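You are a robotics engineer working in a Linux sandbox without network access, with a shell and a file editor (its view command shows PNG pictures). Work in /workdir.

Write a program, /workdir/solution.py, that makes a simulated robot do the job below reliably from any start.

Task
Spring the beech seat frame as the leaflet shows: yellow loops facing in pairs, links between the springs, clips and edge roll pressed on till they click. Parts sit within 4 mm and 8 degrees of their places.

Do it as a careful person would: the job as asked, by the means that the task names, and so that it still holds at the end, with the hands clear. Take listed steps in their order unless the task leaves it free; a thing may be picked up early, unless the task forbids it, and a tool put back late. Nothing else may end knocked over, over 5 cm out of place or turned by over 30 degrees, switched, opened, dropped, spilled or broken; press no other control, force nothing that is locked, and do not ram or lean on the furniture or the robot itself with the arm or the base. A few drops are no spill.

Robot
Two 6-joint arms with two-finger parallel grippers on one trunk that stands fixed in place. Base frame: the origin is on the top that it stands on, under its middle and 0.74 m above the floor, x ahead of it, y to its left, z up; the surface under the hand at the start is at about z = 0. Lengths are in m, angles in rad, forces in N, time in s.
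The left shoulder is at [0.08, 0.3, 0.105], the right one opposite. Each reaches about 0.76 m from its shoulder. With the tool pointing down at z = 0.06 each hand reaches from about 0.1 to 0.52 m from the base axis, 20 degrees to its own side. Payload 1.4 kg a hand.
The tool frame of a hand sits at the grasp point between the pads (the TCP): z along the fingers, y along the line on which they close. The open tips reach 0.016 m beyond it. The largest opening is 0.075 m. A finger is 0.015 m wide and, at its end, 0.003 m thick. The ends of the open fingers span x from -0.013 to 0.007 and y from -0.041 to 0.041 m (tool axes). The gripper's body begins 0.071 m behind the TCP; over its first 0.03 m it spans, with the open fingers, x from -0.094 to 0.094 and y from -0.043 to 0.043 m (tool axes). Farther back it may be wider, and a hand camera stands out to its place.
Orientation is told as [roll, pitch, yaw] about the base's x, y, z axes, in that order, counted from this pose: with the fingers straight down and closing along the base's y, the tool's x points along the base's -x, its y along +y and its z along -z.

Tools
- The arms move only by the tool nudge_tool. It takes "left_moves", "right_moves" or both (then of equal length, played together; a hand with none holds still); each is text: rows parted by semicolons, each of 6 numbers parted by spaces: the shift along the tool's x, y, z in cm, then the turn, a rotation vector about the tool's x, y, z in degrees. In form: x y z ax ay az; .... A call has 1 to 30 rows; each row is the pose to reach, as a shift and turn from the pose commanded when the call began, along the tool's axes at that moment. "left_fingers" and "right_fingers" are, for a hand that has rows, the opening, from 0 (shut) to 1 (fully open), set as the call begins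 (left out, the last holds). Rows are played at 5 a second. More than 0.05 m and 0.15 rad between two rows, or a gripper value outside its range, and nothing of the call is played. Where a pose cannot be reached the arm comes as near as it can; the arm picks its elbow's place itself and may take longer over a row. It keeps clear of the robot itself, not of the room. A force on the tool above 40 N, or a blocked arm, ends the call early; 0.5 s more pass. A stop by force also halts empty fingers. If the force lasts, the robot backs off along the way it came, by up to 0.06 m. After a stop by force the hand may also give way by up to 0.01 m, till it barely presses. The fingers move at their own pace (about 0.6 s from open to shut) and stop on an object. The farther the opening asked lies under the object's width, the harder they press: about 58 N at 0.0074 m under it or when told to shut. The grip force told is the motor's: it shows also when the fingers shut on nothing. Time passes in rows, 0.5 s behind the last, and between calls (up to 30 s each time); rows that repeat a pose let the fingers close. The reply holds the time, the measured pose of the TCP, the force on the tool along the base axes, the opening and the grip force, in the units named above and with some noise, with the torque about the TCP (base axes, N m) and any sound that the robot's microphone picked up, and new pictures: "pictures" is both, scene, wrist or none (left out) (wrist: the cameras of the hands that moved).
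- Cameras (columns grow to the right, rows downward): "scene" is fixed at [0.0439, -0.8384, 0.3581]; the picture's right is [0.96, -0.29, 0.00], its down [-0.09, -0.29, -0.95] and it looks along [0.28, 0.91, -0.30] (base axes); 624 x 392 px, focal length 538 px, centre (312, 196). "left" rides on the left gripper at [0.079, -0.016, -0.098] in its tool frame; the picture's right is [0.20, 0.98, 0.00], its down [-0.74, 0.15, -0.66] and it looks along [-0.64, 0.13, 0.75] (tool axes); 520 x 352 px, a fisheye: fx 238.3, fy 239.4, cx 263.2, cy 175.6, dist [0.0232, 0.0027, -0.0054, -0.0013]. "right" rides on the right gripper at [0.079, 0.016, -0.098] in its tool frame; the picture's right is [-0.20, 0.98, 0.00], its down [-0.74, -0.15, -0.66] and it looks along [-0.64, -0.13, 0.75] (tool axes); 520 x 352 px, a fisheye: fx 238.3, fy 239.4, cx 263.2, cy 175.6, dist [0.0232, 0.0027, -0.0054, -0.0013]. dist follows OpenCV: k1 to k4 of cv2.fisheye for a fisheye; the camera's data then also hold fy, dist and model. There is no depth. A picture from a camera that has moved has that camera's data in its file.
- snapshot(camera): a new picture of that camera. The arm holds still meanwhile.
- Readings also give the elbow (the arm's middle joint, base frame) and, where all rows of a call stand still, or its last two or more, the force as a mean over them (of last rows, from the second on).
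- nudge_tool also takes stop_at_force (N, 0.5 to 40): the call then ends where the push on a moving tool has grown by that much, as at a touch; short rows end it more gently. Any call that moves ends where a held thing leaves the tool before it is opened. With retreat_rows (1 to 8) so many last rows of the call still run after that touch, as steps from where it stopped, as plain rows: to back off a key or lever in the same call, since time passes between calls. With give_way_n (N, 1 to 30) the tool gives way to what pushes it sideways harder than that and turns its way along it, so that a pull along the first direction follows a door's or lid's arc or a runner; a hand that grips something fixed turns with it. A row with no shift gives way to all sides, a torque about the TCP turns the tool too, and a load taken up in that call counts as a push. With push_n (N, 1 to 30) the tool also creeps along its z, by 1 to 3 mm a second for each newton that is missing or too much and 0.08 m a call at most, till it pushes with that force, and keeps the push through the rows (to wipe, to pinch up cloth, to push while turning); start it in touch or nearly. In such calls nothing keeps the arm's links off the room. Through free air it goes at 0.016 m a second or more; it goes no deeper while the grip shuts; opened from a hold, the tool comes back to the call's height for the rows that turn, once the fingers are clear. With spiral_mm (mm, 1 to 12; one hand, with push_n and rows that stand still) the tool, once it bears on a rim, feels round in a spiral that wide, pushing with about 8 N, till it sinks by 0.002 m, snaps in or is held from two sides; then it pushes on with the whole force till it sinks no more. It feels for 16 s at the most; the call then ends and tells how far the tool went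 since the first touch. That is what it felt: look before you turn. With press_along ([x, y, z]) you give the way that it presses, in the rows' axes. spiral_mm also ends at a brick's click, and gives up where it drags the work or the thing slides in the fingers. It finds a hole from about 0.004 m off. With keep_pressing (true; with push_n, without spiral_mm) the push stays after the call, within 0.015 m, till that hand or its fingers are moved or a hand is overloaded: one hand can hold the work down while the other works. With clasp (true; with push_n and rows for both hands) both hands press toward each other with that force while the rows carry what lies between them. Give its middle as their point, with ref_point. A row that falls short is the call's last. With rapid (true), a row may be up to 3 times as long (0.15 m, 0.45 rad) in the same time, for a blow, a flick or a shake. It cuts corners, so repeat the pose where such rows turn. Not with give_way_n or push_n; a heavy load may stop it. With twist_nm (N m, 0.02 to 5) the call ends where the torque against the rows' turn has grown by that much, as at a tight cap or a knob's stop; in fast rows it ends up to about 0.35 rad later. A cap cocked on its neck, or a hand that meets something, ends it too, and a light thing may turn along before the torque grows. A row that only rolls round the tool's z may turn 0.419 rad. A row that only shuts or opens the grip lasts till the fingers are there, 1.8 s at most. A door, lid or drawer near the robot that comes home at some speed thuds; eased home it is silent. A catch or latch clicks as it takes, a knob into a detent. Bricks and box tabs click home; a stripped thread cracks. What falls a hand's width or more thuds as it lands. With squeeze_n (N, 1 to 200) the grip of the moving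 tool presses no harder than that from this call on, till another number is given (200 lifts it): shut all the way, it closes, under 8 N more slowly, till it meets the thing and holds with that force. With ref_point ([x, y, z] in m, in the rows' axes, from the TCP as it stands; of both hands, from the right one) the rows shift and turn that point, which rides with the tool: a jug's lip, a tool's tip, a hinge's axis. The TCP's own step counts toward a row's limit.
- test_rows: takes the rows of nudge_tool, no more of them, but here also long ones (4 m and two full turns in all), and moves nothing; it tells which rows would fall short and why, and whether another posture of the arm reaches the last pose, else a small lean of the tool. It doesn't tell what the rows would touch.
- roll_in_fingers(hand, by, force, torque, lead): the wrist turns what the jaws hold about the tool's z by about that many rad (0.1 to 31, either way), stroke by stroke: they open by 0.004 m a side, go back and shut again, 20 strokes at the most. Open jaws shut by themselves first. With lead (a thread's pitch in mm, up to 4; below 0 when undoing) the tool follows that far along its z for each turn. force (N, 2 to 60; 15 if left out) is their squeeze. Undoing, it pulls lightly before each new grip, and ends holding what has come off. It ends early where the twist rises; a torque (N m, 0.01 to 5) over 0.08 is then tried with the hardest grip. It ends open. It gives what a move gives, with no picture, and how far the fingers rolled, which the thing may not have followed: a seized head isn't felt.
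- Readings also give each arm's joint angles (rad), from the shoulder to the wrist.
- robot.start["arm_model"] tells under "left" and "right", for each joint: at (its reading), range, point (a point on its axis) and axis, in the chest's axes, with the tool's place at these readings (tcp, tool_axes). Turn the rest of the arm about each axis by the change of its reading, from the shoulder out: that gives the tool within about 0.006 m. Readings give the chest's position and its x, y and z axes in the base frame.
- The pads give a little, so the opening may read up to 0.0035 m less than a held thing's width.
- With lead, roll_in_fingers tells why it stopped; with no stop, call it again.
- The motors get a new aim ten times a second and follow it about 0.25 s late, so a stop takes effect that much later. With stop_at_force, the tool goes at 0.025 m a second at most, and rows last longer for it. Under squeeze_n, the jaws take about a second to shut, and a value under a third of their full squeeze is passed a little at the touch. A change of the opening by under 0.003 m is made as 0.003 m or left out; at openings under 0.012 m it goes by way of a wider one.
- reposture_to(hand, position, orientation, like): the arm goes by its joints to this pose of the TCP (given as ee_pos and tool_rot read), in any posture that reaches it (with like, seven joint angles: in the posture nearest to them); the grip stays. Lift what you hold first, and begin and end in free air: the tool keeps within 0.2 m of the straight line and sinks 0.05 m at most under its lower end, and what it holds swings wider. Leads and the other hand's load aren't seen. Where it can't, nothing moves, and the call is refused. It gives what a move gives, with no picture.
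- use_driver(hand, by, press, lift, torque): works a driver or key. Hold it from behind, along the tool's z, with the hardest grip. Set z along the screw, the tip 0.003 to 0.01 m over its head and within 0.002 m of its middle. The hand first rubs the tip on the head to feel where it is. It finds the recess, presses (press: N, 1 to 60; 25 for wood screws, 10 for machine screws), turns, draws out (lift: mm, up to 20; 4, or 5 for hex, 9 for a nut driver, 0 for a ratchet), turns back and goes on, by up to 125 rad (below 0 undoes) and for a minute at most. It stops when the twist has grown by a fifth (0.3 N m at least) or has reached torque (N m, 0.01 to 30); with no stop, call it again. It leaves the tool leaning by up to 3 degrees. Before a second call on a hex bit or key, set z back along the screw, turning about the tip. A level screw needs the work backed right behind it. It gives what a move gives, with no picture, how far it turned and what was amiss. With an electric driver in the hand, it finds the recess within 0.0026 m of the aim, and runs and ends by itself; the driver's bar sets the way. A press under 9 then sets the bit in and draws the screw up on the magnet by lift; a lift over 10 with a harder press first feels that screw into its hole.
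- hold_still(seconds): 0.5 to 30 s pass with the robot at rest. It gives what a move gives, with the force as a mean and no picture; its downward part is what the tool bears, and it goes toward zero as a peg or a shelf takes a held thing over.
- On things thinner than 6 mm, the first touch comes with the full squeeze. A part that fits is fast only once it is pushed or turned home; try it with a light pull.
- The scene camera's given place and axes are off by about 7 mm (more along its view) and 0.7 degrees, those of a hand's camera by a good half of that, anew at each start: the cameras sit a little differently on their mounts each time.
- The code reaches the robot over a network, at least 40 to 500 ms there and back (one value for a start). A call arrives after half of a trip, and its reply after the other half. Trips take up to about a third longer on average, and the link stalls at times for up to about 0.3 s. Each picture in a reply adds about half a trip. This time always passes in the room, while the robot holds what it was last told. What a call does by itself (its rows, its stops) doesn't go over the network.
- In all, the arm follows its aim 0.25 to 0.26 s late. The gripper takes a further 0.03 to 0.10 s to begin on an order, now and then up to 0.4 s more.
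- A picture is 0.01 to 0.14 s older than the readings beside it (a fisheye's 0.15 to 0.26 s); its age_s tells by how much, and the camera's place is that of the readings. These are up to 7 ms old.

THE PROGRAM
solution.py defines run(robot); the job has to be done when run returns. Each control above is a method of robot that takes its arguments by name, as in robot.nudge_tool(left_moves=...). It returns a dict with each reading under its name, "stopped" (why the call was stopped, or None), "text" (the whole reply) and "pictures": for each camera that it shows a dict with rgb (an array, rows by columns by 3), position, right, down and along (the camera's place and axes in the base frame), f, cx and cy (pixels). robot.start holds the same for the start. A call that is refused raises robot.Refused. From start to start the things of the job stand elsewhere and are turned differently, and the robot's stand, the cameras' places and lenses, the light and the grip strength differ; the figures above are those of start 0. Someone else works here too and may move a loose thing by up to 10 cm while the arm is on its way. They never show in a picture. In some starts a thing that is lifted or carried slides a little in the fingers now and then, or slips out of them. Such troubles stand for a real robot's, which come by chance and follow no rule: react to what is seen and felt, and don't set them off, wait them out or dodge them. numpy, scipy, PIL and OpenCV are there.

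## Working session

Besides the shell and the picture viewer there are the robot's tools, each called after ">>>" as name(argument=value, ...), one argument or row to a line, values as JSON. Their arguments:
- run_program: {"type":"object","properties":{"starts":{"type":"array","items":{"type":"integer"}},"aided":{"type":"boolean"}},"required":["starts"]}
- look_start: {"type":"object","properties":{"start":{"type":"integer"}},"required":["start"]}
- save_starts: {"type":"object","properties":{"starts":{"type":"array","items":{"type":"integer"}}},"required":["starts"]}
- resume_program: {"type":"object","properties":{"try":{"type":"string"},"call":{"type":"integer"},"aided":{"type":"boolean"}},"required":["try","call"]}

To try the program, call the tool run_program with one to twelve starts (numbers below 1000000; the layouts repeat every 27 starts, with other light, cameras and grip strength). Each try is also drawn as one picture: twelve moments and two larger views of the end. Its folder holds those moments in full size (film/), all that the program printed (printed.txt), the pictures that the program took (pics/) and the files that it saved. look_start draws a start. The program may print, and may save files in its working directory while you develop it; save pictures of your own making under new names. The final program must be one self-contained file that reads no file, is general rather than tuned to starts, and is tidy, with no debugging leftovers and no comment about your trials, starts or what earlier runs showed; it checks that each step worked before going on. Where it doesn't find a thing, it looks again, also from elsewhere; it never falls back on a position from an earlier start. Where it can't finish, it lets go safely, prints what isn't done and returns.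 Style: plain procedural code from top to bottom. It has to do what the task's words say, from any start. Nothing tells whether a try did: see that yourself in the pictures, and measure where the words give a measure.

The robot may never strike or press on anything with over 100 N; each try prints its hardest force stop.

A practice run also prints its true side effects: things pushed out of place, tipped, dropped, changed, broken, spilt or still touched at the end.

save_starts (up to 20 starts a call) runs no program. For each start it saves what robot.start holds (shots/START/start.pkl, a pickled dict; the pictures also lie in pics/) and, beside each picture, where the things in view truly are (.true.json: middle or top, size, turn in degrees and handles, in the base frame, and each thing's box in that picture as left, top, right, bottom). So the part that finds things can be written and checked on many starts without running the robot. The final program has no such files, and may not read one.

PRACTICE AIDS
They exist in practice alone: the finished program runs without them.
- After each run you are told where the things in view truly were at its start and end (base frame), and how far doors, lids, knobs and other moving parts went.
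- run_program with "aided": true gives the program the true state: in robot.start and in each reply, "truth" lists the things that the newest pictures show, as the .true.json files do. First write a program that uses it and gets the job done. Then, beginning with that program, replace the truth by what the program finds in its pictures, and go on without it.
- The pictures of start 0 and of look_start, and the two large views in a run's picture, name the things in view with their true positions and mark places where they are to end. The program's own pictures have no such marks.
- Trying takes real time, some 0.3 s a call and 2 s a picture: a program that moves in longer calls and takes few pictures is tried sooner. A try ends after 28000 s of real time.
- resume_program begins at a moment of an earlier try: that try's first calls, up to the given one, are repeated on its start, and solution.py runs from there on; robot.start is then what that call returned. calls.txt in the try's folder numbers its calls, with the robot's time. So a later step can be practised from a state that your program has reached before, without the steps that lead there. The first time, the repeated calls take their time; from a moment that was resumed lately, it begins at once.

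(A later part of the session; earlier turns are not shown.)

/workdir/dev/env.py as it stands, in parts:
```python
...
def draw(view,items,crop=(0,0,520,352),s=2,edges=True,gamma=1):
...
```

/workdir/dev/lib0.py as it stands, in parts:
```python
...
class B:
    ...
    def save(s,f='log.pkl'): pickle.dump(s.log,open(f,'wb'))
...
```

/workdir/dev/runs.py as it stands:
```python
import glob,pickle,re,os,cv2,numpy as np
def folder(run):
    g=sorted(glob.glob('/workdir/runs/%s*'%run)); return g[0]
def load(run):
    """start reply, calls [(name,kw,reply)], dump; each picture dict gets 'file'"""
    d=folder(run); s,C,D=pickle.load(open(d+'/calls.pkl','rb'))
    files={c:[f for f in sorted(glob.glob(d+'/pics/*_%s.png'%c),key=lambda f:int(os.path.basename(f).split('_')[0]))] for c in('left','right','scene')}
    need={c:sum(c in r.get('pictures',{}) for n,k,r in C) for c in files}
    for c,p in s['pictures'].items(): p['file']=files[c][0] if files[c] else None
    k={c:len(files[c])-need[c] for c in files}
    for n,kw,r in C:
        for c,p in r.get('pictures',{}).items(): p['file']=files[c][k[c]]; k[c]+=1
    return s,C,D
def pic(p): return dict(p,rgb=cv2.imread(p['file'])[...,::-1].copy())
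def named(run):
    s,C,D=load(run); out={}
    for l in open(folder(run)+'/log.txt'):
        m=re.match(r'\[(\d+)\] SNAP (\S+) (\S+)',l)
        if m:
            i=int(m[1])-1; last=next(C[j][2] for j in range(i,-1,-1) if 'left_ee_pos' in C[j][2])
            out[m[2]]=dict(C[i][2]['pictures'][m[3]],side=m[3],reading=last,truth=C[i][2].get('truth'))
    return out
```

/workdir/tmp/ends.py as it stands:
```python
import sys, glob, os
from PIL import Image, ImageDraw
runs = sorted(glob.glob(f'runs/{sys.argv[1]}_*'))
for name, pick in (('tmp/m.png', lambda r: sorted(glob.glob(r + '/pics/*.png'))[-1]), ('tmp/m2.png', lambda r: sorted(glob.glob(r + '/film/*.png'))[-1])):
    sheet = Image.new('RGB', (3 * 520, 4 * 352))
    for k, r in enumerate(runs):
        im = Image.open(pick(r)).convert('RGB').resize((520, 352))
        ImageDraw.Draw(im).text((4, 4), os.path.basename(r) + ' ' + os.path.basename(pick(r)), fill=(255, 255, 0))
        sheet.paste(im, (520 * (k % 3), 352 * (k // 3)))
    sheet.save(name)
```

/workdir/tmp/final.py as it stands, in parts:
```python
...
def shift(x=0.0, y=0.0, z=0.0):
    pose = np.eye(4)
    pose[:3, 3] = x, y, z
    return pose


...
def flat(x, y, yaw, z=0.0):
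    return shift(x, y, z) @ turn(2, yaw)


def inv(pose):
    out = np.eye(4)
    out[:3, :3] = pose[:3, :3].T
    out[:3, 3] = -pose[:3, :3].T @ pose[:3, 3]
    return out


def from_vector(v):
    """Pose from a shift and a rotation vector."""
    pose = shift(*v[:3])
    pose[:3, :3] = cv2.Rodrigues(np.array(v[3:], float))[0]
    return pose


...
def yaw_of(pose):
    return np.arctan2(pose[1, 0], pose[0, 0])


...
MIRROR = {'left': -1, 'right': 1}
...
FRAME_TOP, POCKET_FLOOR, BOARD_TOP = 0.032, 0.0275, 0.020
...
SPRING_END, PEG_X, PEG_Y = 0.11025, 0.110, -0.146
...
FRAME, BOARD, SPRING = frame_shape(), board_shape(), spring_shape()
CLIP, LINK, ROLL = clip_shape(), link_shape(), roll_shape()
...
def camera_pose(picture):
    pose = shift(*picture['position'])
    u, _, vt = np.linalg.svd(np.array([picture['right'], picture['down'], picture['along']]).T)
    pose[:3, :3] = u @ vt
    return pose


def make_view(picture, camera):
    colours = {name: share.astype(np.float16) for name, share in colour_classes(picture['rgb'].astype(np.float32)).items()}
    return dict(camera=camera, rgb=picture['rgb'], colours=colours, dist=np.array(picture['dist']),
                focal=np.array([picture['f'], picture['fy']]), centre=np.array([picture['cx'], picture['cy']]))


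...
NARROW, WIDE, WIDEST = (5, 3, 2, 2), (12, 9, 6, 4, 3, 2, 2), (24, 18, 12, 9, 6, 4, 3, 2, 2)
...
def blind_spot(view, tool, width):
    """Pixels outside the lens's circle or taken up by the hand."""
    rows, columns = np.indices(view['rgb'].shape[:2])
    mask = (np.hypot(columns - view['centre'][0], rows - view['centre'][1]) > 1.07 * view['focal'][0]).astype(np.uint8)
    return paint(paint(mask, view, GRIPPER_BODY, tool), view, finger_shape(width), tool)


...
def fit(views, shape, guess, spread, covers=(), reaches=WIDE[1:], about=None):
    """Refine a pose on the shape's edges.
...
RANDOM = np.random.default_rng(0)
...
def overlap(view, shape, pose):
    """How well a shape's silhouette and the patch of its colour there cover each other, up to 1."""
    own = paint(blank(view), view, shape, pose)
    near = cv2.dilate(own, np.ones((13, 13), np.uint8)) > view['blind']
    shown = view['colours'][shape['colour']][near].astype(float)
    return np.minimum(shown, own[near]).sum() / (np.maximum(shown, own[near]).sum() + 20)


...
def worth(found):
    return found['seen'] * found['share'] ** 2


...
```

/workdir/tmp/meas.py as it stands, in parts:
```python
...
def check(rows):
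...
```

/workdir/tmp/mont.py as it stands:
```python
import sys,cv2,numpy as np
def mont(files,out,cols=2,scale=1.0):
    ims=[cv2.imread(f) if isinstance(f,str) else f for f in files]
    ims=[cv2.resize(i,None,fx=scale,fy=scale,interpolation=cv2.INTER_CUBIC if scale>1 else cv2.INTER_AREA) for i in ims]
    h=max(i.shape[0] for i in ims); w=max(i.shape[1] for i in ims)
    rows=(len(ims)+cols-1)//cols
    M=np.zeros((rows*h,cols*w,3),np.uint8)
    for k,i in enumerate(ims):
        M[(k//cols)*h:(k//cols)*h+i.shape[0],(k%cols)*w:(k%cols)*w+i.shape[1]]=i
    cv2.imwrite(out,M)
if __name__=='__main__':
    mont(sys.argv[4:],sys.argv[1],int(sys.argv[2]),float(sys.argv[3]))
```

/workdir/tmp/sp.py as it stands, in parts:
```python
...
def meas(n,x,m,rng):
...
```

```bash
cd /workdir; cat runs/062_*/printed.txt; python3 tmp/ends.py 062; cat > tmp/m62.py <<'EOF'
exec(open('tmp/meas.py').read())
check({
261: ((336,138,-91), [(346,229,-91),(346,167,89),(345,109,-91),(345,45,89)], [(346,77,-90),(321,138,-91),(371,138,89),(346,199,90)]),
262: ((397,236,-92), [(409,328,-92),(406,204,-92),(405,143,88),(408,267,88)], [(408,296,88),(405,172,-91),(382,237,-92),(432,235,88)]),
263: ((330,212,-173), [(425,212,-173),(362,206,7),(301,198,-174),(240,191,6)], [(393,209,7),(328,227,-173),(270,195,-173),(333,178,7)]),
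264: ((339,43,-77), [(370,-46,103),(356,16,-77),(329,136,-77),(343,75,102)], [(374,51,103),(326,40,103),(364,-14,-78),(335,106,-77)]),
265: ((359,123,-96), [(379,214,-96),(361,31,84),(366,92,-96),(373,151,84)], [(376,182,-95),(364,62,84),(395,120,84),(345,124,-96)]),
266: ((308,186,-80), [(303,280,-80),(323,158,-80),(312,217,100),(334,97,100)], [(307,248,-82),(329,129,100),(342,192,-80),(292,183,100)]),
267: ((348,240,-90), [(357,334,-90),(357,210,-90),(358,147,90),(358,272,89)], [(358,302,-90),(334,241,-90),(382,241,-90),(358,178,-90)]),
268: ((416,112,-85), [(422,142,95),(418,205,-85),(427,82,-85),(433,20,95)], [(420,174,-87),(430,51,-85),(448,114,-85),(401,111,95)]),
269: ((309,76,-84), [(322,44,-84),(327,-16,96),(310,168,-84),(316,104,96)], [(312,136,96),(325,12,96),(343,76,96),(295,72,95)]),
270: ((320,131,102), [(304,160,102),(316,100,-79),(329,39,102),(292,219,-79)], [(322,70,-79),(299,190,-78),(287,124,-78),(334,134,-78)]),
271: ((319,194,0), [(225,204,0),(350,204,0),(411,204,180),(289,205,-179)], [(381,204,-180),(257,205,1),(319,229,0),(320,181,179)]),
272: ((357,52,-91), [(367,81,89),(368,144,-91),(366,21,-91),(365,-41,89)], [(366,113,88),(366,-10,90),(343,51,-91),(391,50,89)]),
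})
EOF
python3 tmp/m62.py; grep -n -v -E "nudge_tool$|snapshot$" runs/062_start261/calls.txt | grep -v "reposture_to$" | head; grep -n reposture runs/062_start261/calls.txt | tr '\n' ';'
```

```text
261 seats [0, 1, 2, 3] [0, 1, 2, 3] spring mm 2.4 deg 0 link mm 1.6 deg 1
262 seats [0, 1, 2, 3] [0, 1, 2, 3] spring mm 1.4 deg 0 link mm 2.0 deg 1
263 seats [0, 1, 2, 3] [0, 1, 2, 3] spring mm 2.0 deg 1 link mm 1.2 deg 0
264 seats [0, 1, 2, 3] [0, 1, 2, 3] spring mm 1.3 deg 1 link mm 1.8 deg 1
265 seats [0, 1, 2, 3] [0, 1, 2, 3] spring mm 2.3 deg 0 link mm 2.3 deg 1
266 seats [0, 1, 2, 3] [0, 1, 2, 3] spring mm 1.5 deg 0 link mm 2.4 deg 2
267 seats [0, 1, 2, 3] [0, 1, 2, 3] spring mm 1.4 deg 1 link mm 1.1 deg 0
268 seats [0, 1, 2, 3] [0, 1, 2, 3] spring mm 2.2 deg 0 link mm 2.6 deg 2
269 seats [0, 1, 2, 3] [0, 1, 2, 3] spring mm 3.9 deg 0 link mm 3.6 deg 1
270 seats [0, 1, 2, 3] [0, 1, 2, 3] spring mm 1.6 deg 1 link mm 2.1 deg 1
271 seats [0, 1, 2, 3] [0, 1, 2, 3] spring mm 1.4 deg 1 link mm 1.8 deg 1
272 seats [0, 1, 2, 3] [0, 1, 2, 3] spring mm 1.9 deg 0 link mm 2.2 deg 1
1:1 0.9 s reposture_to;2:2 1.8 s reposture_to;55:55 145.7 s reposture_to;70:70 180.5 s reposture_to;85:85 221.4 s reposture_to;105:105 270.0 s reposture_to;119:119 302.2 s reposture_to;144:144 373.2 s reposture_to;160:160 413.2 s reposture_to;177:177 458.0 s reposture_to;197:197 507.9 s reposture_to;215:215 556.0 s reposture_to;231:231 593.4 s reposture_to;253:253 650.2 s reposture_to;270:270 690.6 s reposture_to;292:292 745.7 s reposture_to;307:307 778.4 s reposture_to;327:327 833.6 s reposture_to;345:345 874.8 s reposture_to;374:374 954.1 s reposture_to;379:379 960.7 s reposture_to;415:415 1055.9 s reposture_to;420:420 1062.3 s reposture_to;448:448 1119.0 s reposture_to;485:485 1208.7 s reposture_to;515:515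 1282.2 s reposture_to;
```

View /workdir/runs/062_start261/film.png

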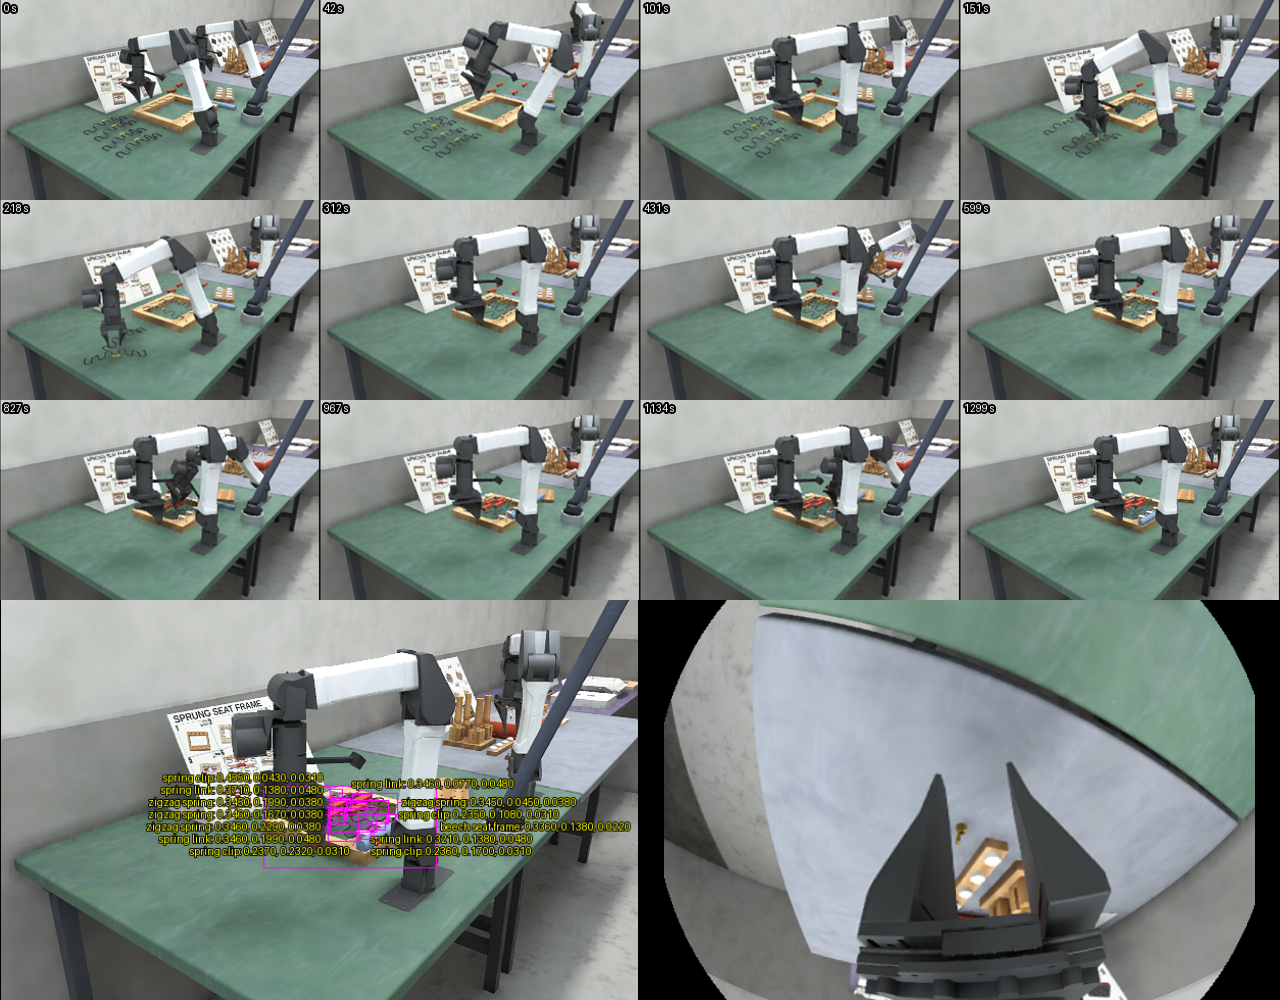

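```bash
cd /workdir && python3 - <<'EOF'
import numpy as np
from scipy.optimize import least_squares
clips=np.array([(206,96),(212,35),(200,158),(438,-5),(419,180),(432,57),(219,-27)],float)
seats=np.array([(x,y) for x in (-93,-31,31,93) for y in (-110.25,110.25)])
def loc(p,P):
    a=np.radians(p[2]);return (P-p[:2])@np.array([[np.cos(a),np.sin(a)],[-np.sin(a),np.cos(a)]]).T
def res(p):
    L=loc(p,clips);return np.concatenate([l-seats[np.linalg.norm(seats-l,axis=1).argmin()] for l in L])
p=least_squares(res,[319,77,-84]).x;print(p,np.abs(res(p)).max())
print(loc(p,np.array([(322,44),(327,-16),(310,168),(316,104),(312,136),(325,12),(343,76),(295,72)],float)).round(1))
EOF
sed -n '340,425p' runs/062_start261/calls.txt | awk '{printf "%s:%s:%s ", $1,$2,substr($4,1,2)}'; echo; ls runs/062_start261/pics/*.png | xargs -n1 basename | tr '\n' ' ' | tail -c 900
```

```text
[318.93727293  76.56604325 -84.21099922] 0.4322005033173113
[[ 32.7  -0.2]
 [ 92.9  -1.3]
 [-91.9   0.3]
 [-27.6  -0.2]
 [-59.8  -0.9]
 [ 64.8  -0.5]
 [  3.   23.9]
 [  2.1 -24.3]]
340:868.7:nu 341:870.5:nu 342:872.4:nu 343:872.5:sn 344:873.9:nu 345:874.8:re 346:878.6:nu 347:882.3:nu 348:887.5:nu 349:887.7:sn 350:892.0:nu 351:896.0:nu 352:900.2:nu 353:900.3:sn 354:906.9:nu 355:911.0:nu 356:915.0:nu 357:915.1:sn 358:918.1:nu 359:922.2:nu 360:924.0:nu 361:925.9:nu 362:929.8:nu 363:933.6:nu 364:933.8:sn 365:938.4:nu 366:938.5:sn 367:943.5:nu 368:943.6:sn 369:946.8:nu 370:949.1:nu 371:950.5:nu 372:952.0:nu 373:953.3:nu 374:954.1:re 375:955.9:nu 376:958.0:nu 377:958.1:sn 378:959.9:nu 379:960.7:re 380:966.6:nu 381:971.1:nu 382:975.5:nu 383:975.6:sn 384:979.9:nu 385:983.6:nu 386:988.8:nu 387:989.0:sn 388:993.5:nu 389:998.7:nu 390:998.9:sn 391:1002.8:nu 392:1006.9:nu 393:1011.0:nu 394:1011.1:sn 395:1015.3:nu 396:1017.1:nu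 397:1019.1:nu 398:1022.4:nu 399:1022.5:sn 400:1027.0:nu 401:1027.1:sn 402:1031.8:nu 403:1031.9:sn 404:1036.3:nu 405:1036.5:sn 406:1040.9:nu 407:1041.0:sn 408:1045.4:nu 409:1045.5:sn 410:1048.7:nu 411:1051.0:nu 412:1052.5:nu 413:1053.9:nu 414:1055.0:nu 415:1055.9:re 416:1057.7:nu 417:1059.6:nu 418:1059.7:sn 419:1061.5:nu 420:1062.3:re 421:1065.8:nu 422:1065.9:sn 423:1070.3:nu 424:1072.2:nu 425:1074.2:nu 
 321_right.png 327_right.png 329_right.png 335_right.png 340_right.png 345_right.png 347_right.png 351_right.png 357_left.png 360_right.png 365_right.png 367_right.png 373_right.png 378_right.png 383_right.png 385_right.png 392_right.png 398_left.png 402_right.png 406_left.png 414_left.png 416_left.png 418_left.png 427_left.png 434_right.png 438_left.png 441_right.png 445_left.png 451_left.png 453_left.png 455_left.png 457_left.png 459_left.png 461_left.png 470_left.png 474_left.png 480_left.png 482_left.png 484_left.png 486_left.png 488_left.png 490_left.png 499_left.png 506_right.png 511_right.png 513_right.png 515_right.png 517_right.png 519_right.png 521_right.png 523_right.png 525_right.png 527_right.png 529_right.png 531_right.png 535_right.png 542_right.png 544_right.png 546_right.png 548_right.png 554_right.png 556_right.png 558_right.png 561_right.png 563_right.png 574_left.png 
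```

View /workdir/tmp/m.png

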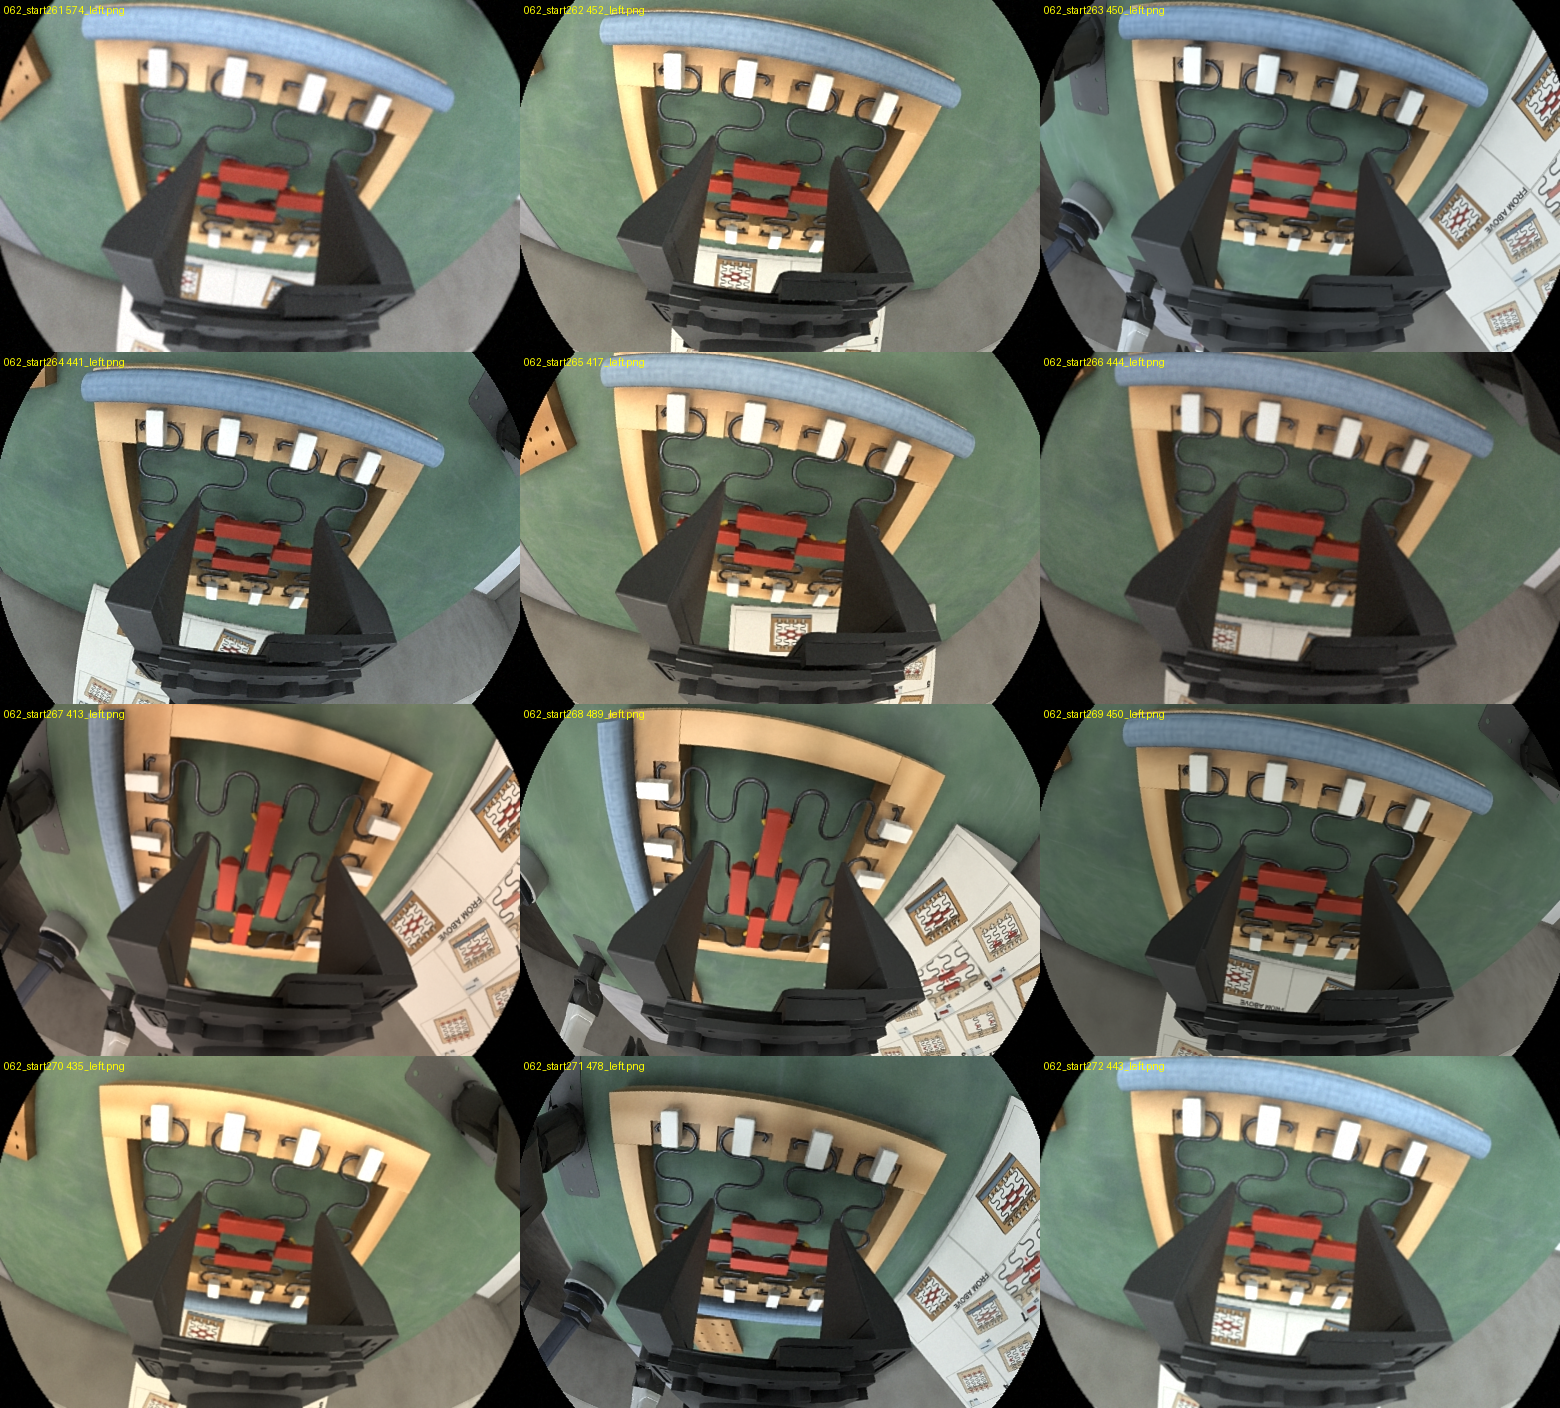

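```bash
cd /workdir && python3 - <<'EOF'
from PIL import Image, ImageDraw
import glob, os
names='414_left 416_left 418_left 427_left 434_right 441_right 445_left 453_left 461_left 470_left 474_left 480_left 490_left 499_left 506_right 511_right 521_right 531_right 535_right 542_right 548_right 554_right 561_right 563_right'.split()
sheet=Image.new('RGB',(4*390,6*264))
for k,n in enumerate(names):
    im=Image.open(f'runs/062_start261/pics/{n}.png').convert('RGB').resize((390,264))
    ImageDraw.Draw(im).text((4,4),n,fill=(255,255,0)); sheet.paste(im,(390*(k%4),264*(k//4)))
sheet.save('tmp/m.png')
EOF
```

```text
(no output)
```

View /workdir/tmp/m.png

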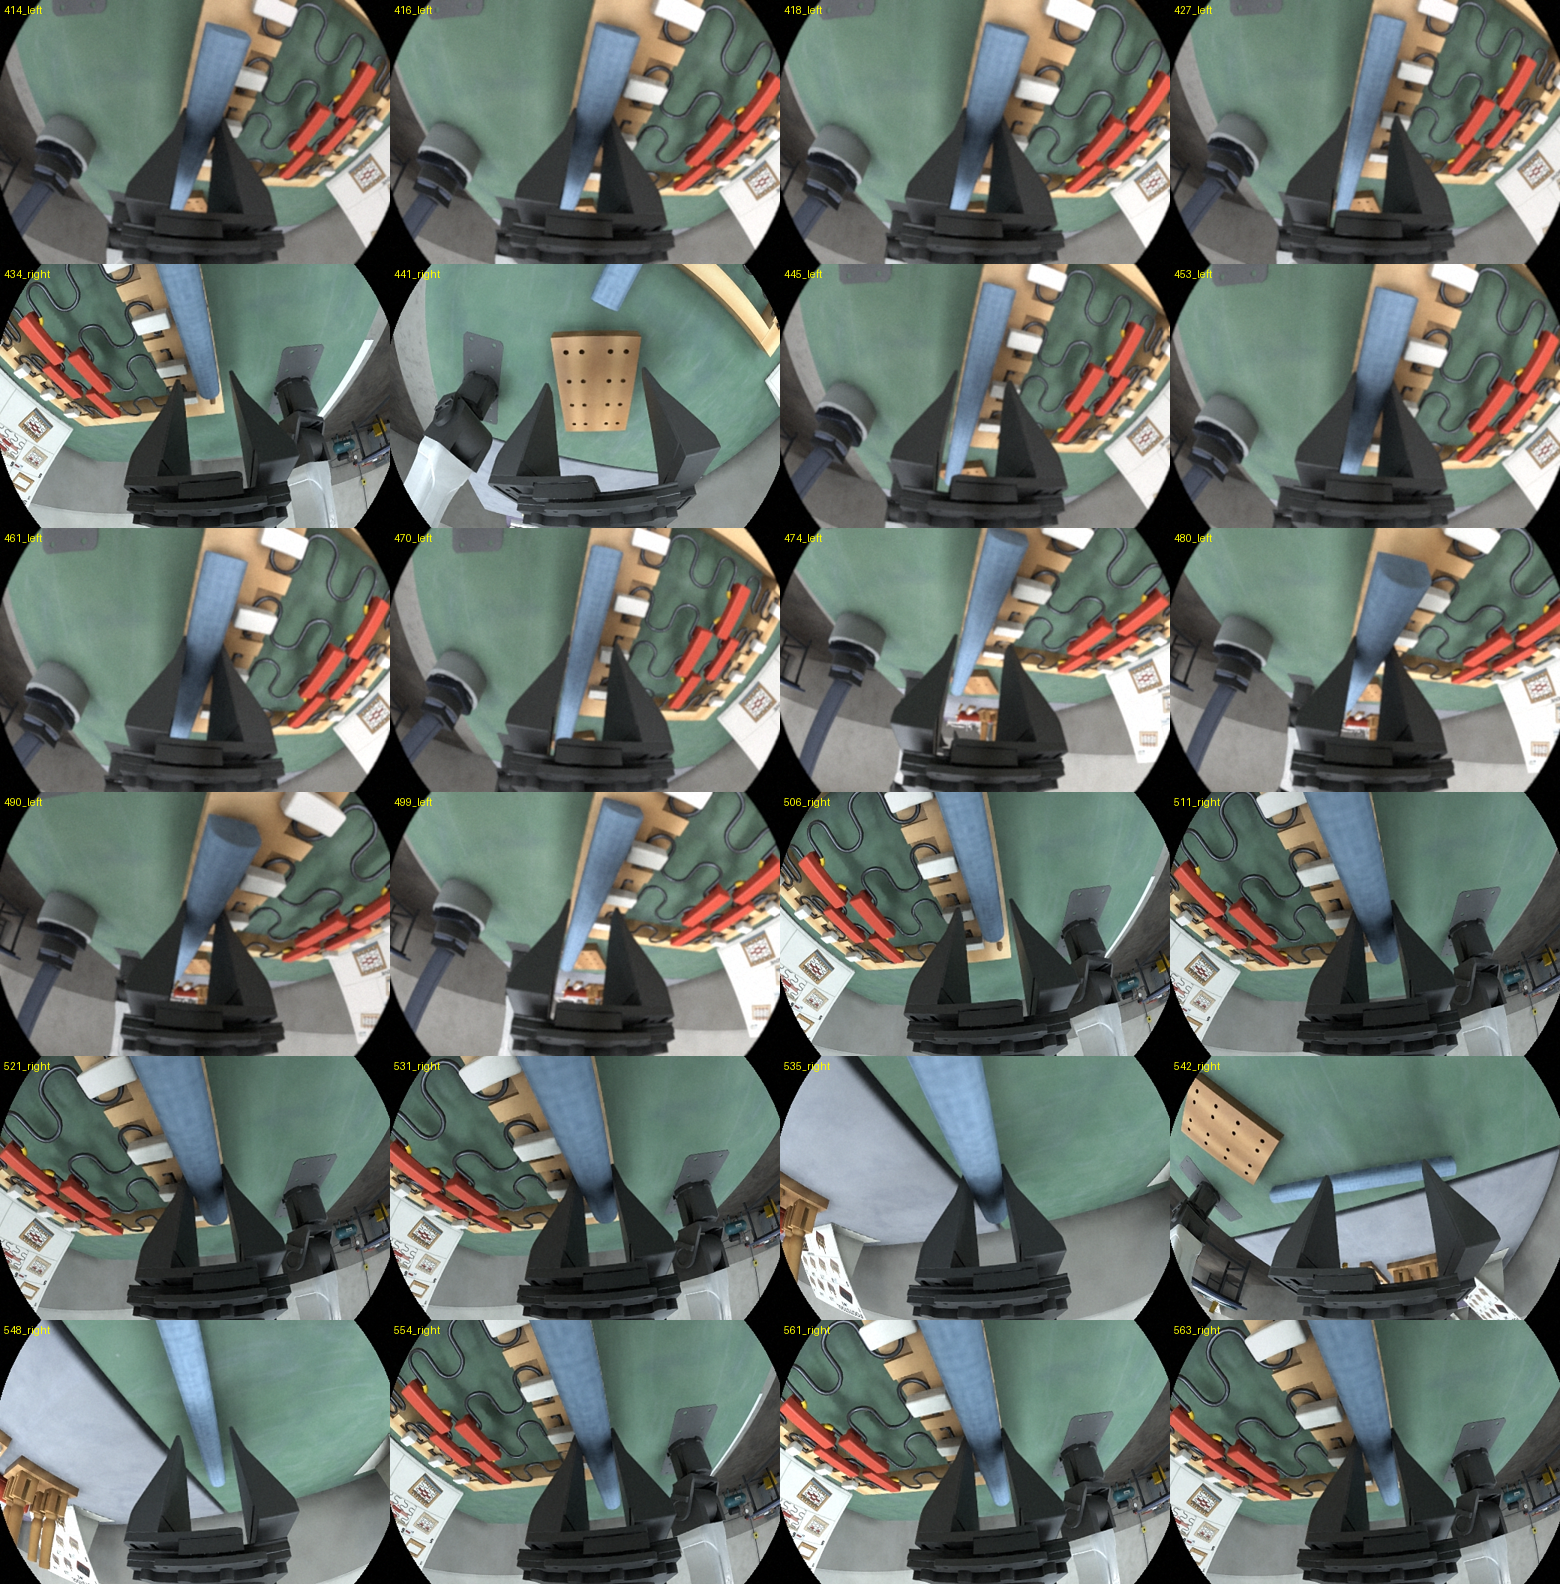

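```bash
cd /workdir && python3 - <<'EOF'
from PIL import Image, ImageDraw
import glob, os
names='378_right 392_right 398_left 402_right 406_left 414_left'.split()
sheet=Image.new('RGB',(3*520,2*352))
for k,n in enumerate(names):
    im=Image.open(f'runs/062_start261/pics/{n}.png').convert('RGB')
    ImageDraw.Draw(im).text((4,4),n,fill=(255,255,0)); sheet.paste(im,(520*(k%3),352*(k//3)))
sheet.save('tmp/m.png')
EOF
cat dev/env.py | head -60
```

```text
import sys,glob,pickle,os,time
sys.path.insert(0,'/workdir/dev'); sys.path.insert(0,'/workdir/tmp')
for _f in sorted(glob.glob('/workdir/src/*.py')): exec(compile(open(_f).read(),_f,'exec'))
from mont import mont
import runs
np.set_printoptions(precision=2,suppress=True,linewidth=200)
def read_pose(r,side):
    pose=shift(*r[side+'_ee_pos']); pose[:3,:3]=Rotation.from_euler('xyz',r[side+'_tool_rot']).as_matrix(); return pose@TOOL_DOWN
def old(run):
    out={}
    for n,c,r,l in pickle.load(open(f'/workdir/runs/{run}/log.pkl','rb')):
        if c!='both': out[n]=dict(r['pictures'][c],side=c,reading=l,truth=r.get('truth'))
    return out
def draw(view,items,crop=(0,0,520,352),s=2,edges=True,gamma=1):
    im=(view['rgb'][crop[1]:crop[3],crop[0]:crop[2],::-1]/255)**gamma*255
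    im=cv2.resize(im.astype(np.uint8),None,fx=s,fy=s,interpolation=cv2.INTER_CUBIC)
    for it in items:
        shape,pose=it[:2]; clear=clear_pixels(view,it[2] if len(it)>2 else ())
        P,px,n,c=edge_model(view,shape,pose,clear,True)
        if len(P)<3: continue
        o,w=find_edges(view,px,n,c,2,clear)
        for p,oo,ww in zip(px,o,w):
            u,v=np.round((p-crop[:2]+.5)*s-.5).astype(int)
            col=(0,255,0) if ww>0.3 and abs(oo)<0.5 else (0,255,255) if ww>0.3 and abs(oo)<1 else (255,0,255) if ww>0.3 else (0,0,255)
            if 0<=u<im.shape[1]-1 and 0<=v<im.shape[0]-1: im[v:v+1+(s>1.4),u:u+1+(s>1.4)]=col
    return im
def mount_of(p,width=0.075):
    M=inv(read_pose(p['reading'],p['side']))@camera_pose(p); v=make_view(p,M); v['blind']=blank(v); v['blind'][245:]=1
    X=fit([v],finger_shape(width),np.eye(4),[.004]*3+[.004]*3,reaches=(16,12,9,6,4,3,2,2),about=M)['pose']; return inv(X)@M
def start_pic(st,h): return dict(st['pictures'][h],side=h,reading=st)
def tview(p,M,T=None):
    T=read_pose(p['reading'],p['side']) if T is None else T
    v=make_view(p,T@M); v['tool']=T; v['blind']=blind_spot(v,T,p['reading'][p['side']+'_grip_width']); return v
def shapefit(make,x,items,sig,reaches=(4,3,2,2,2,2),spread=[.004]*3+[.05]*3):
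    """items: [view,pose,covers]; x in mm"""
    from scipy.spatial import cKDTree
    x=np.array(x,float); n=len(x)
    def res(v,X,x,E):
        P,px,nn,c=edge_model(v,make(x*1e-3),X,np.ones((352,520),np.uint8),True); i=cKDTree(px).query(E)[1]; return ((E-px[i])*nn[i]).sum(1)
    for reach in reaches:
        N=n+6*len(items); H=np.eye(N)*1e-9; g=np.zeros(N); R=[]
        for k,(v,X,cov) in enumerate(items):
            cl=clear_pixels(v,cov); P,px,nn,c=edge_model(v,make(x*1e-3),X,cl,True); o,w=find_edges(v,px,nn,c,reach,cl); E=(px+nn*o[:,None])[w>0.4]
            sl=slice(n+6*k,n+6*k+6); H[sl,sl]+=np.diag(1/np.array(spread)**2)
            if len(E)<10: continue
            r=res(v,X,x,E); J=np.zeros((len(r),N)); R.append(r)
            for j in range(n): d=np.eye(n)[j]*0.3; J[:,j]=(res(v,X,x+d,E)-res(v,X,x-d,E))/0.6
            for j in range(6): d=np.eye(6)[j]*(3e-4 if j<3 else 5e-3); J[:,n+6*k+j]=(res(v,X@from_vector(d),x,E)-res(v,X@from_vector(-d),x,E))/2/d[j]
            w=1/(1+(r/(reach/4))**2); H+=J.T*w@J; g-=J.T*w@r
        H[:n,:n]+=np.diag(1/np.array(sig,float)**2); d=np.linalg.solve(H,g); x=x+d[:n]
        for k,it in enumerate(items): it[1]=it[1]@from_vector(d[n+6*k:n+6*k+6])
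    print('fit',x,'+-',np.sqrt(np.diag(np.linalg.inv(H))[:n]),'res',np.median(np.abs(np.concatenate(R)))); return x
def recentre(v,X,mid,colour,rad=45):
    c=project(v,apply(X,np.array(mid))); yy,xx=np.indices((352,520))
    for _ in range(4):
        m=(v['colours'][colour]>0.6)&(np.hypot(xx-c[0],yy-c[1])<rad)&(v['blind']==0); c=np.array([xx[m].mean(),yy[m].mean()])
    import cam
    d=v['camera'][:3,:3]@cam.ray_c(dict(f=v['focal'][0],fy=v['focal'][1],cx=v['centre'][0],cy=v['centre'][1],dist=v['dist']),c)
    p=apply(X,np.array(mid)); e=v['camera'][:3,3]; return shift(*(e+d*length(p-e)-p))@X
```

View /workdir/tmp/m.png

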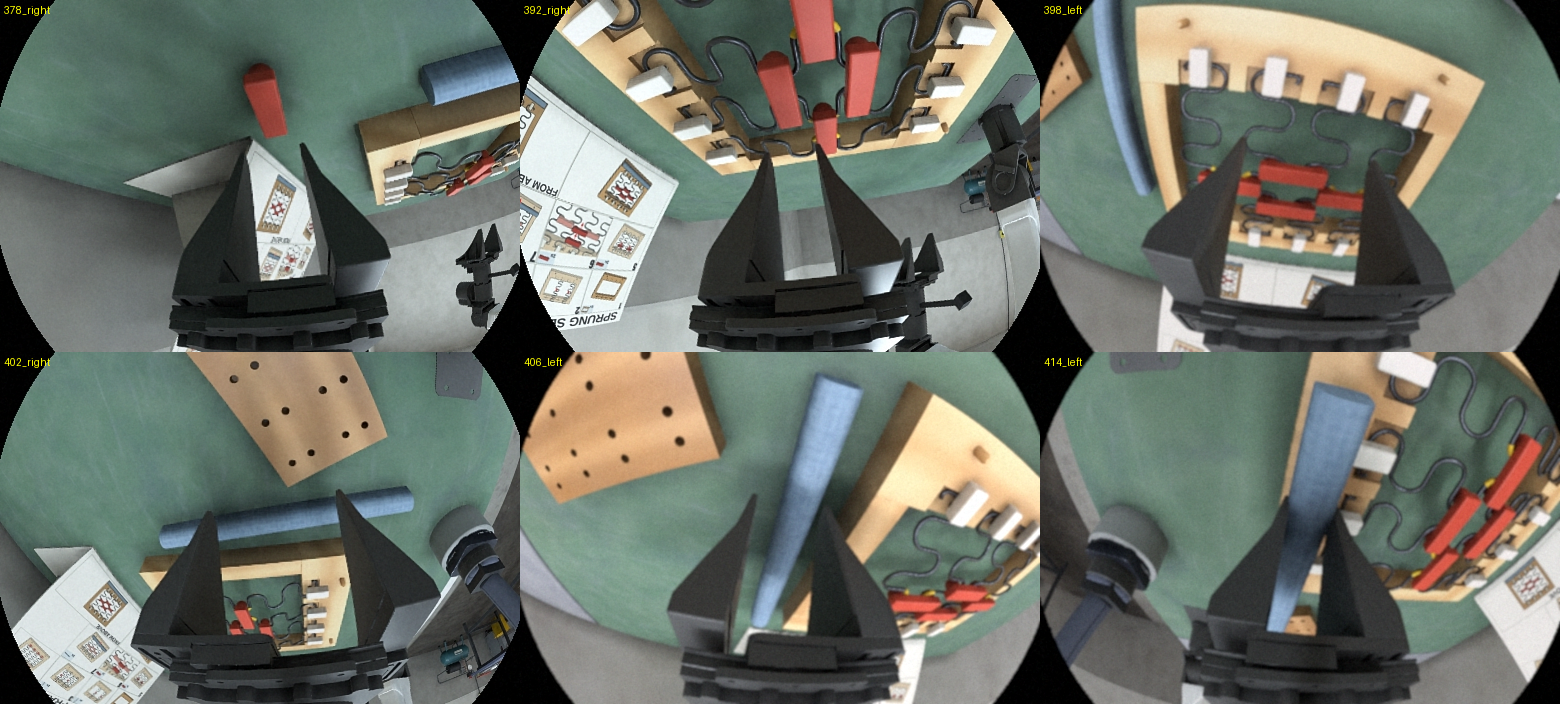

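```bash
cd /workdir && cat > tmp/k1.py <<'EOF'
exec(open('dev/env.py').read())
import json
from PIL import Image
def load(run,n):
    p=json.load(open(f'runs/{run}/pics/{n}.json')); p['rgb']=np.array(Image.open(f'runs/{run}/pics/{n}.png').convert('RGB'))
    side=n.split('_')[1]; cam=camera_pose(p); m=MIRROR[side]
    nominal=camera_pose(dict(position=[0.079,0.016*m,-0.098],right=[-0.2*m,0.98,0],down=[-0.74,-0.15*m,-0.66],along=[-0.64,-0.13*m,0.75]))
    v=make_view(p,cam); v['tool']=cam@inv(nominal); v['side']=side; return v
run='062_start261'
F0=flat(0.336,0.138,np.radians(-91))@shift(0,0.01)
ims=[]
for n,w in (('378_right',0.032),('398_left',0.075),('402_right',0.075),('406_left',0.039),('427_left',0.034),('434_right',0.039)):
    v=load(run,n); v['blind']=blind_spot(v,v['tool'],w)
    best=None
    for k in range(25):
        g=v['camera']@from_vector(np.repeat([0.008,0.04],3)*RANDOM.normal(size=6))@inv(v['camera'])@F0
        f=fit([v],FRAME,g,[0.02]*3+[0.07]*3,(),WIDEST,about=v['camera'])
        if best is None or worth(f)>worth(best): best=f
    v['camera']=F0@inv(best['pose'])@v['camera']
    if n<'410': c=[(F0@flat(0.215+y,x,np.pi/2+a)) for x in np.arange(-0.12,0.05,0.01) for y in (-0.02,0,0.02) for a in (0,)]
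    else: c=[F0@shift(x,PEG_Y,FRAME_TOP+0.011) for x in np.arange(-0.1,0.1,0.01)]
    fs=[fit([v],ROLL,g,(0.005,0.01,0.002,0.006,0.006,0.1),(),WIDEST) for g in c]
    f=max(fs,key=lambda f:overlap(v,ROLL,f['pose']))
    L=inv(F0)@f['pose']
    print(n,'frame',round(best['share'],2),best['seen'],'roll',L[:3,3]*1000,np.degrees(yaw_of(L)).round(1),round(f['share'],2),round(overlap(v,ROLL,f['pose']),2))
    ims.append(draw(v,[(FRAME,F0),(ROLL,f['pose'])],s=1))
cv2.imwrite('tmp/m.png',np.vstack([np.hstack(ims[:3]),np.hstack(ims[3:])]))
EOF
time python3 tmp/k1.py
```

```text
378_right frame 0.65 283 roll [211.41 -74.21   0.26] 93.3 0.98 0.93
398_left frame 0.6 486 roll [212.39 -69.01  -2.34] 92.7 0.92 0.88
402_right frame 0.86 168 roll [210.32 -72.78  -1.32] 93.2 0.97 0.86
406_left frame 0.71 363 roll [196.37  10.68   2.77] 92.4 0.88 0.95
427_left frame 0.48 298 roll [  81.91 -146.01   39.65] 0.2 0.86 0.9
434_right frame 0.54 316 roll [  91.12 -146.12   39.52] -0.0 0.97 0.92
real	0m21.265s
user	0m21.177s
sys	0m0.116s
```

View /workdir/tmp/m.png

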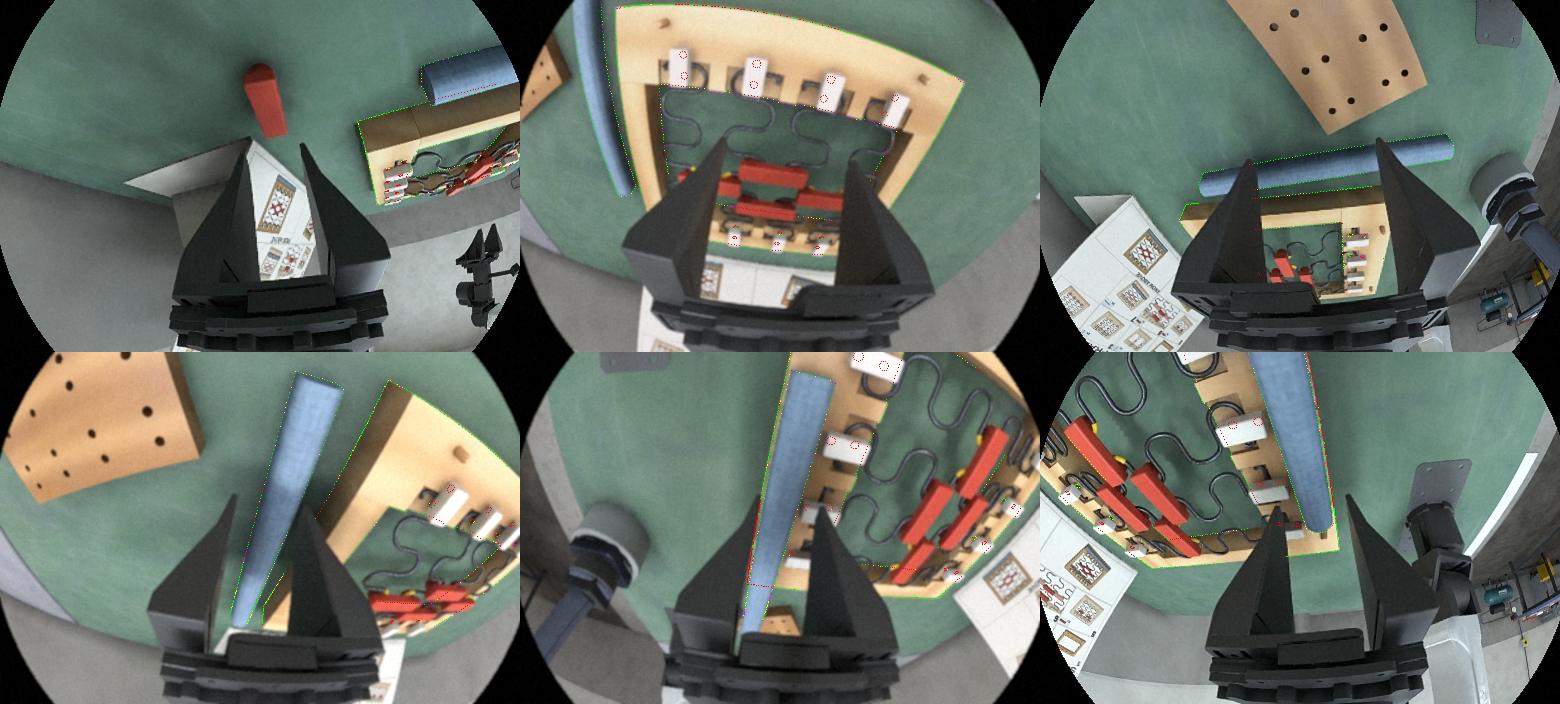

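```bash
cd /workdir && sed -n 60,120p dev/env.py; cat tmp/h7.py; cat build.sh; tail -22 runs/060_start237/log.txt; ls runs/060_start237; ls -d runs/05[4-6]* | wc -l
```

```text
def log(*a): print(*a)
def setup(st):
    for h in SIDES:
        p=start_pic(st,h); p=p if 'rgb' in p else runs.pic(p)
        ARMS[h]['nominal']=inv(read_pose(st,h))@camera_pose(p); ARMS[h]['mount']=mount_of(p)
def cview(p):
    h=p['side']; v=make_view(p,None); v.update(side=h,q=inverse(h,camera_pose(p)@inv(ARMS[h]['nominal']))); aim(v)
    v['blind']=blind_spot(v,v['tool'],p['reading'][h+'_grip_width']); return v
SH={S['name']:S for S in(SPRING,CLIP,LINK,ROLL)}
_R={}
def at(run,call):
    """restore the program's state at the snapshot numbered call (as in log.txt) and give its view"""
    if run not in _R: _R[run]=runs.load(run)
    s,C,D=_R[run]; i,(B,A,P,b)=[x for x in D['views'] if x[0]<=call][-1]
    import copy; B,A,P=copy.deepcopy((B,A,P))
    BELIEF.update(B); WORLD.update(board=b,unknown=D['unknown']); PARTS[:]=[dict(p,shape=SH[p['shape']]) for p in P]
    for h in SIDES: ARMS[h].update(A[h])
    side=C[i-1][1]['camera']; p=runs.pic(C[i-1][2]['pictures'][side])
    class R:
        def snapshot(s,camera): return dict(pictures={side:p})
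    SESSION['robot']=R(); v=look(side); v['call']=i; return v
def label(im,t): cv2.putText(im,str(t),(5,18),0,0.6,(0,255,255),1); return im
exec(open('/workdir/dev/env.py').read())
import re
log=lambda *a:None
for run in sys.argv[1:]:
    for l in open(f'/workdir/runs/{run}/log.txt'):
        m=re.match(r'\[(\d+)\] FALLEN (\w+) ',l)
        if not m: continue
        c=int(m[1]); shape=SH[m[2]]
        v2=at(run,c); s,C,D=_R[run]; prev=[x[0] for x in D['views'] if x[0]<v2['call']][-1]
        v1=at(run,prev); v2=at(run,c)
        vs=[without_known(v,shape) for v in (v1,v2)]
        RANDOM=np.random.default_rng(0)
        for score,pose in fallen_poses(vs,shape)[:1]:
            le=hunt(vs,shape,pose,(0.008,2))
            X=pose if score>le[0]-0.1 else le[1]
            print(run,c,shape['name'],'%.2f %.2f'%(score,le[0]),'TAKE' if max(score,le[0]-0.1)>0.55 else '----','flat' if X is pose else 'lean',(X[:3,3]*1e3).round(),X[2,:3].round(1),flush=True)
#!/bin/sh
# dev build; arguments are extra dev snippets put before the recorder
cd /workdir; cat src/*.py "$@" dev/rec.py > solution.py; python3 -m py_compile solution.py
[350] relocate 0.95 55 [ 0.5  0.3 -0.   2.7  8.4 -6.7]
[354]   sure edge roll [ 0.435 -0.194 -0.052] 2 0.89 1.0
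[354] ===== edge roll right cost 0.0 True width 0.025 lean -0 at [-0.  0.] [ 0.435 -0.194 -0.052] [ 0.    -0.146] 
[356] track edge roll 0.99 212 1
[358] GRIP edge roll right off [-1.1 -0.3 -1.7 -0.4 -2.6  0.8] width 0.0251
[360] RSS ['224440', '148304']
[362] learn right chi 1.6 share 0.90 111
[362] held (0.88, 97, [-0.0, 0.0, 0.6, 4.4, -13.3, -0.4])
[362] ALIGN depth -19.7 [ -0.1   2.4  31.7  -2.8 -17.6   5.4] [0. 0.]
[364] learn right chi 2.9 share 0.96 134
[364] held (0.86, 95, [-0.0, 0.4, 0.2, 0.1, -7.7, 4.6])
[364] ALIGN depth 6.8 [ 0.2  0.7  5.2  1.3  4.6 -2.9] [0. 0.]
[366] PRESS 22 [0.87, 0.73, 20.72] z 49.2
[367] TEXT ['heard: snap'] None
[367] PRESS 29 [0.19, -0.26, 26.27] z 46.6
[368] EASED [-0.8, -1.1, 2.2] z 50.4
[370] FIND frame
[375] learn left chi 1.3 share 0.86 196
[375] relocate 0.97 31 [-0.2  0.3  0.1  0.8  1.7 -1.6]
[375] relocate 0.85 17 [-0.2  0.4 -0.   0.5  0.6 -0.8]
[375] relocate 0.94 59 [-0.   0.4  0.1  2.2 -2.1  3.8]
[375] relocate 0.96 54 [ 0.1  0.5  0.   3.5 -0.   1.7]
calls.pkl
calls.txt
film
film.png
log.txt
pics
printed.txt
solution.py
36
```

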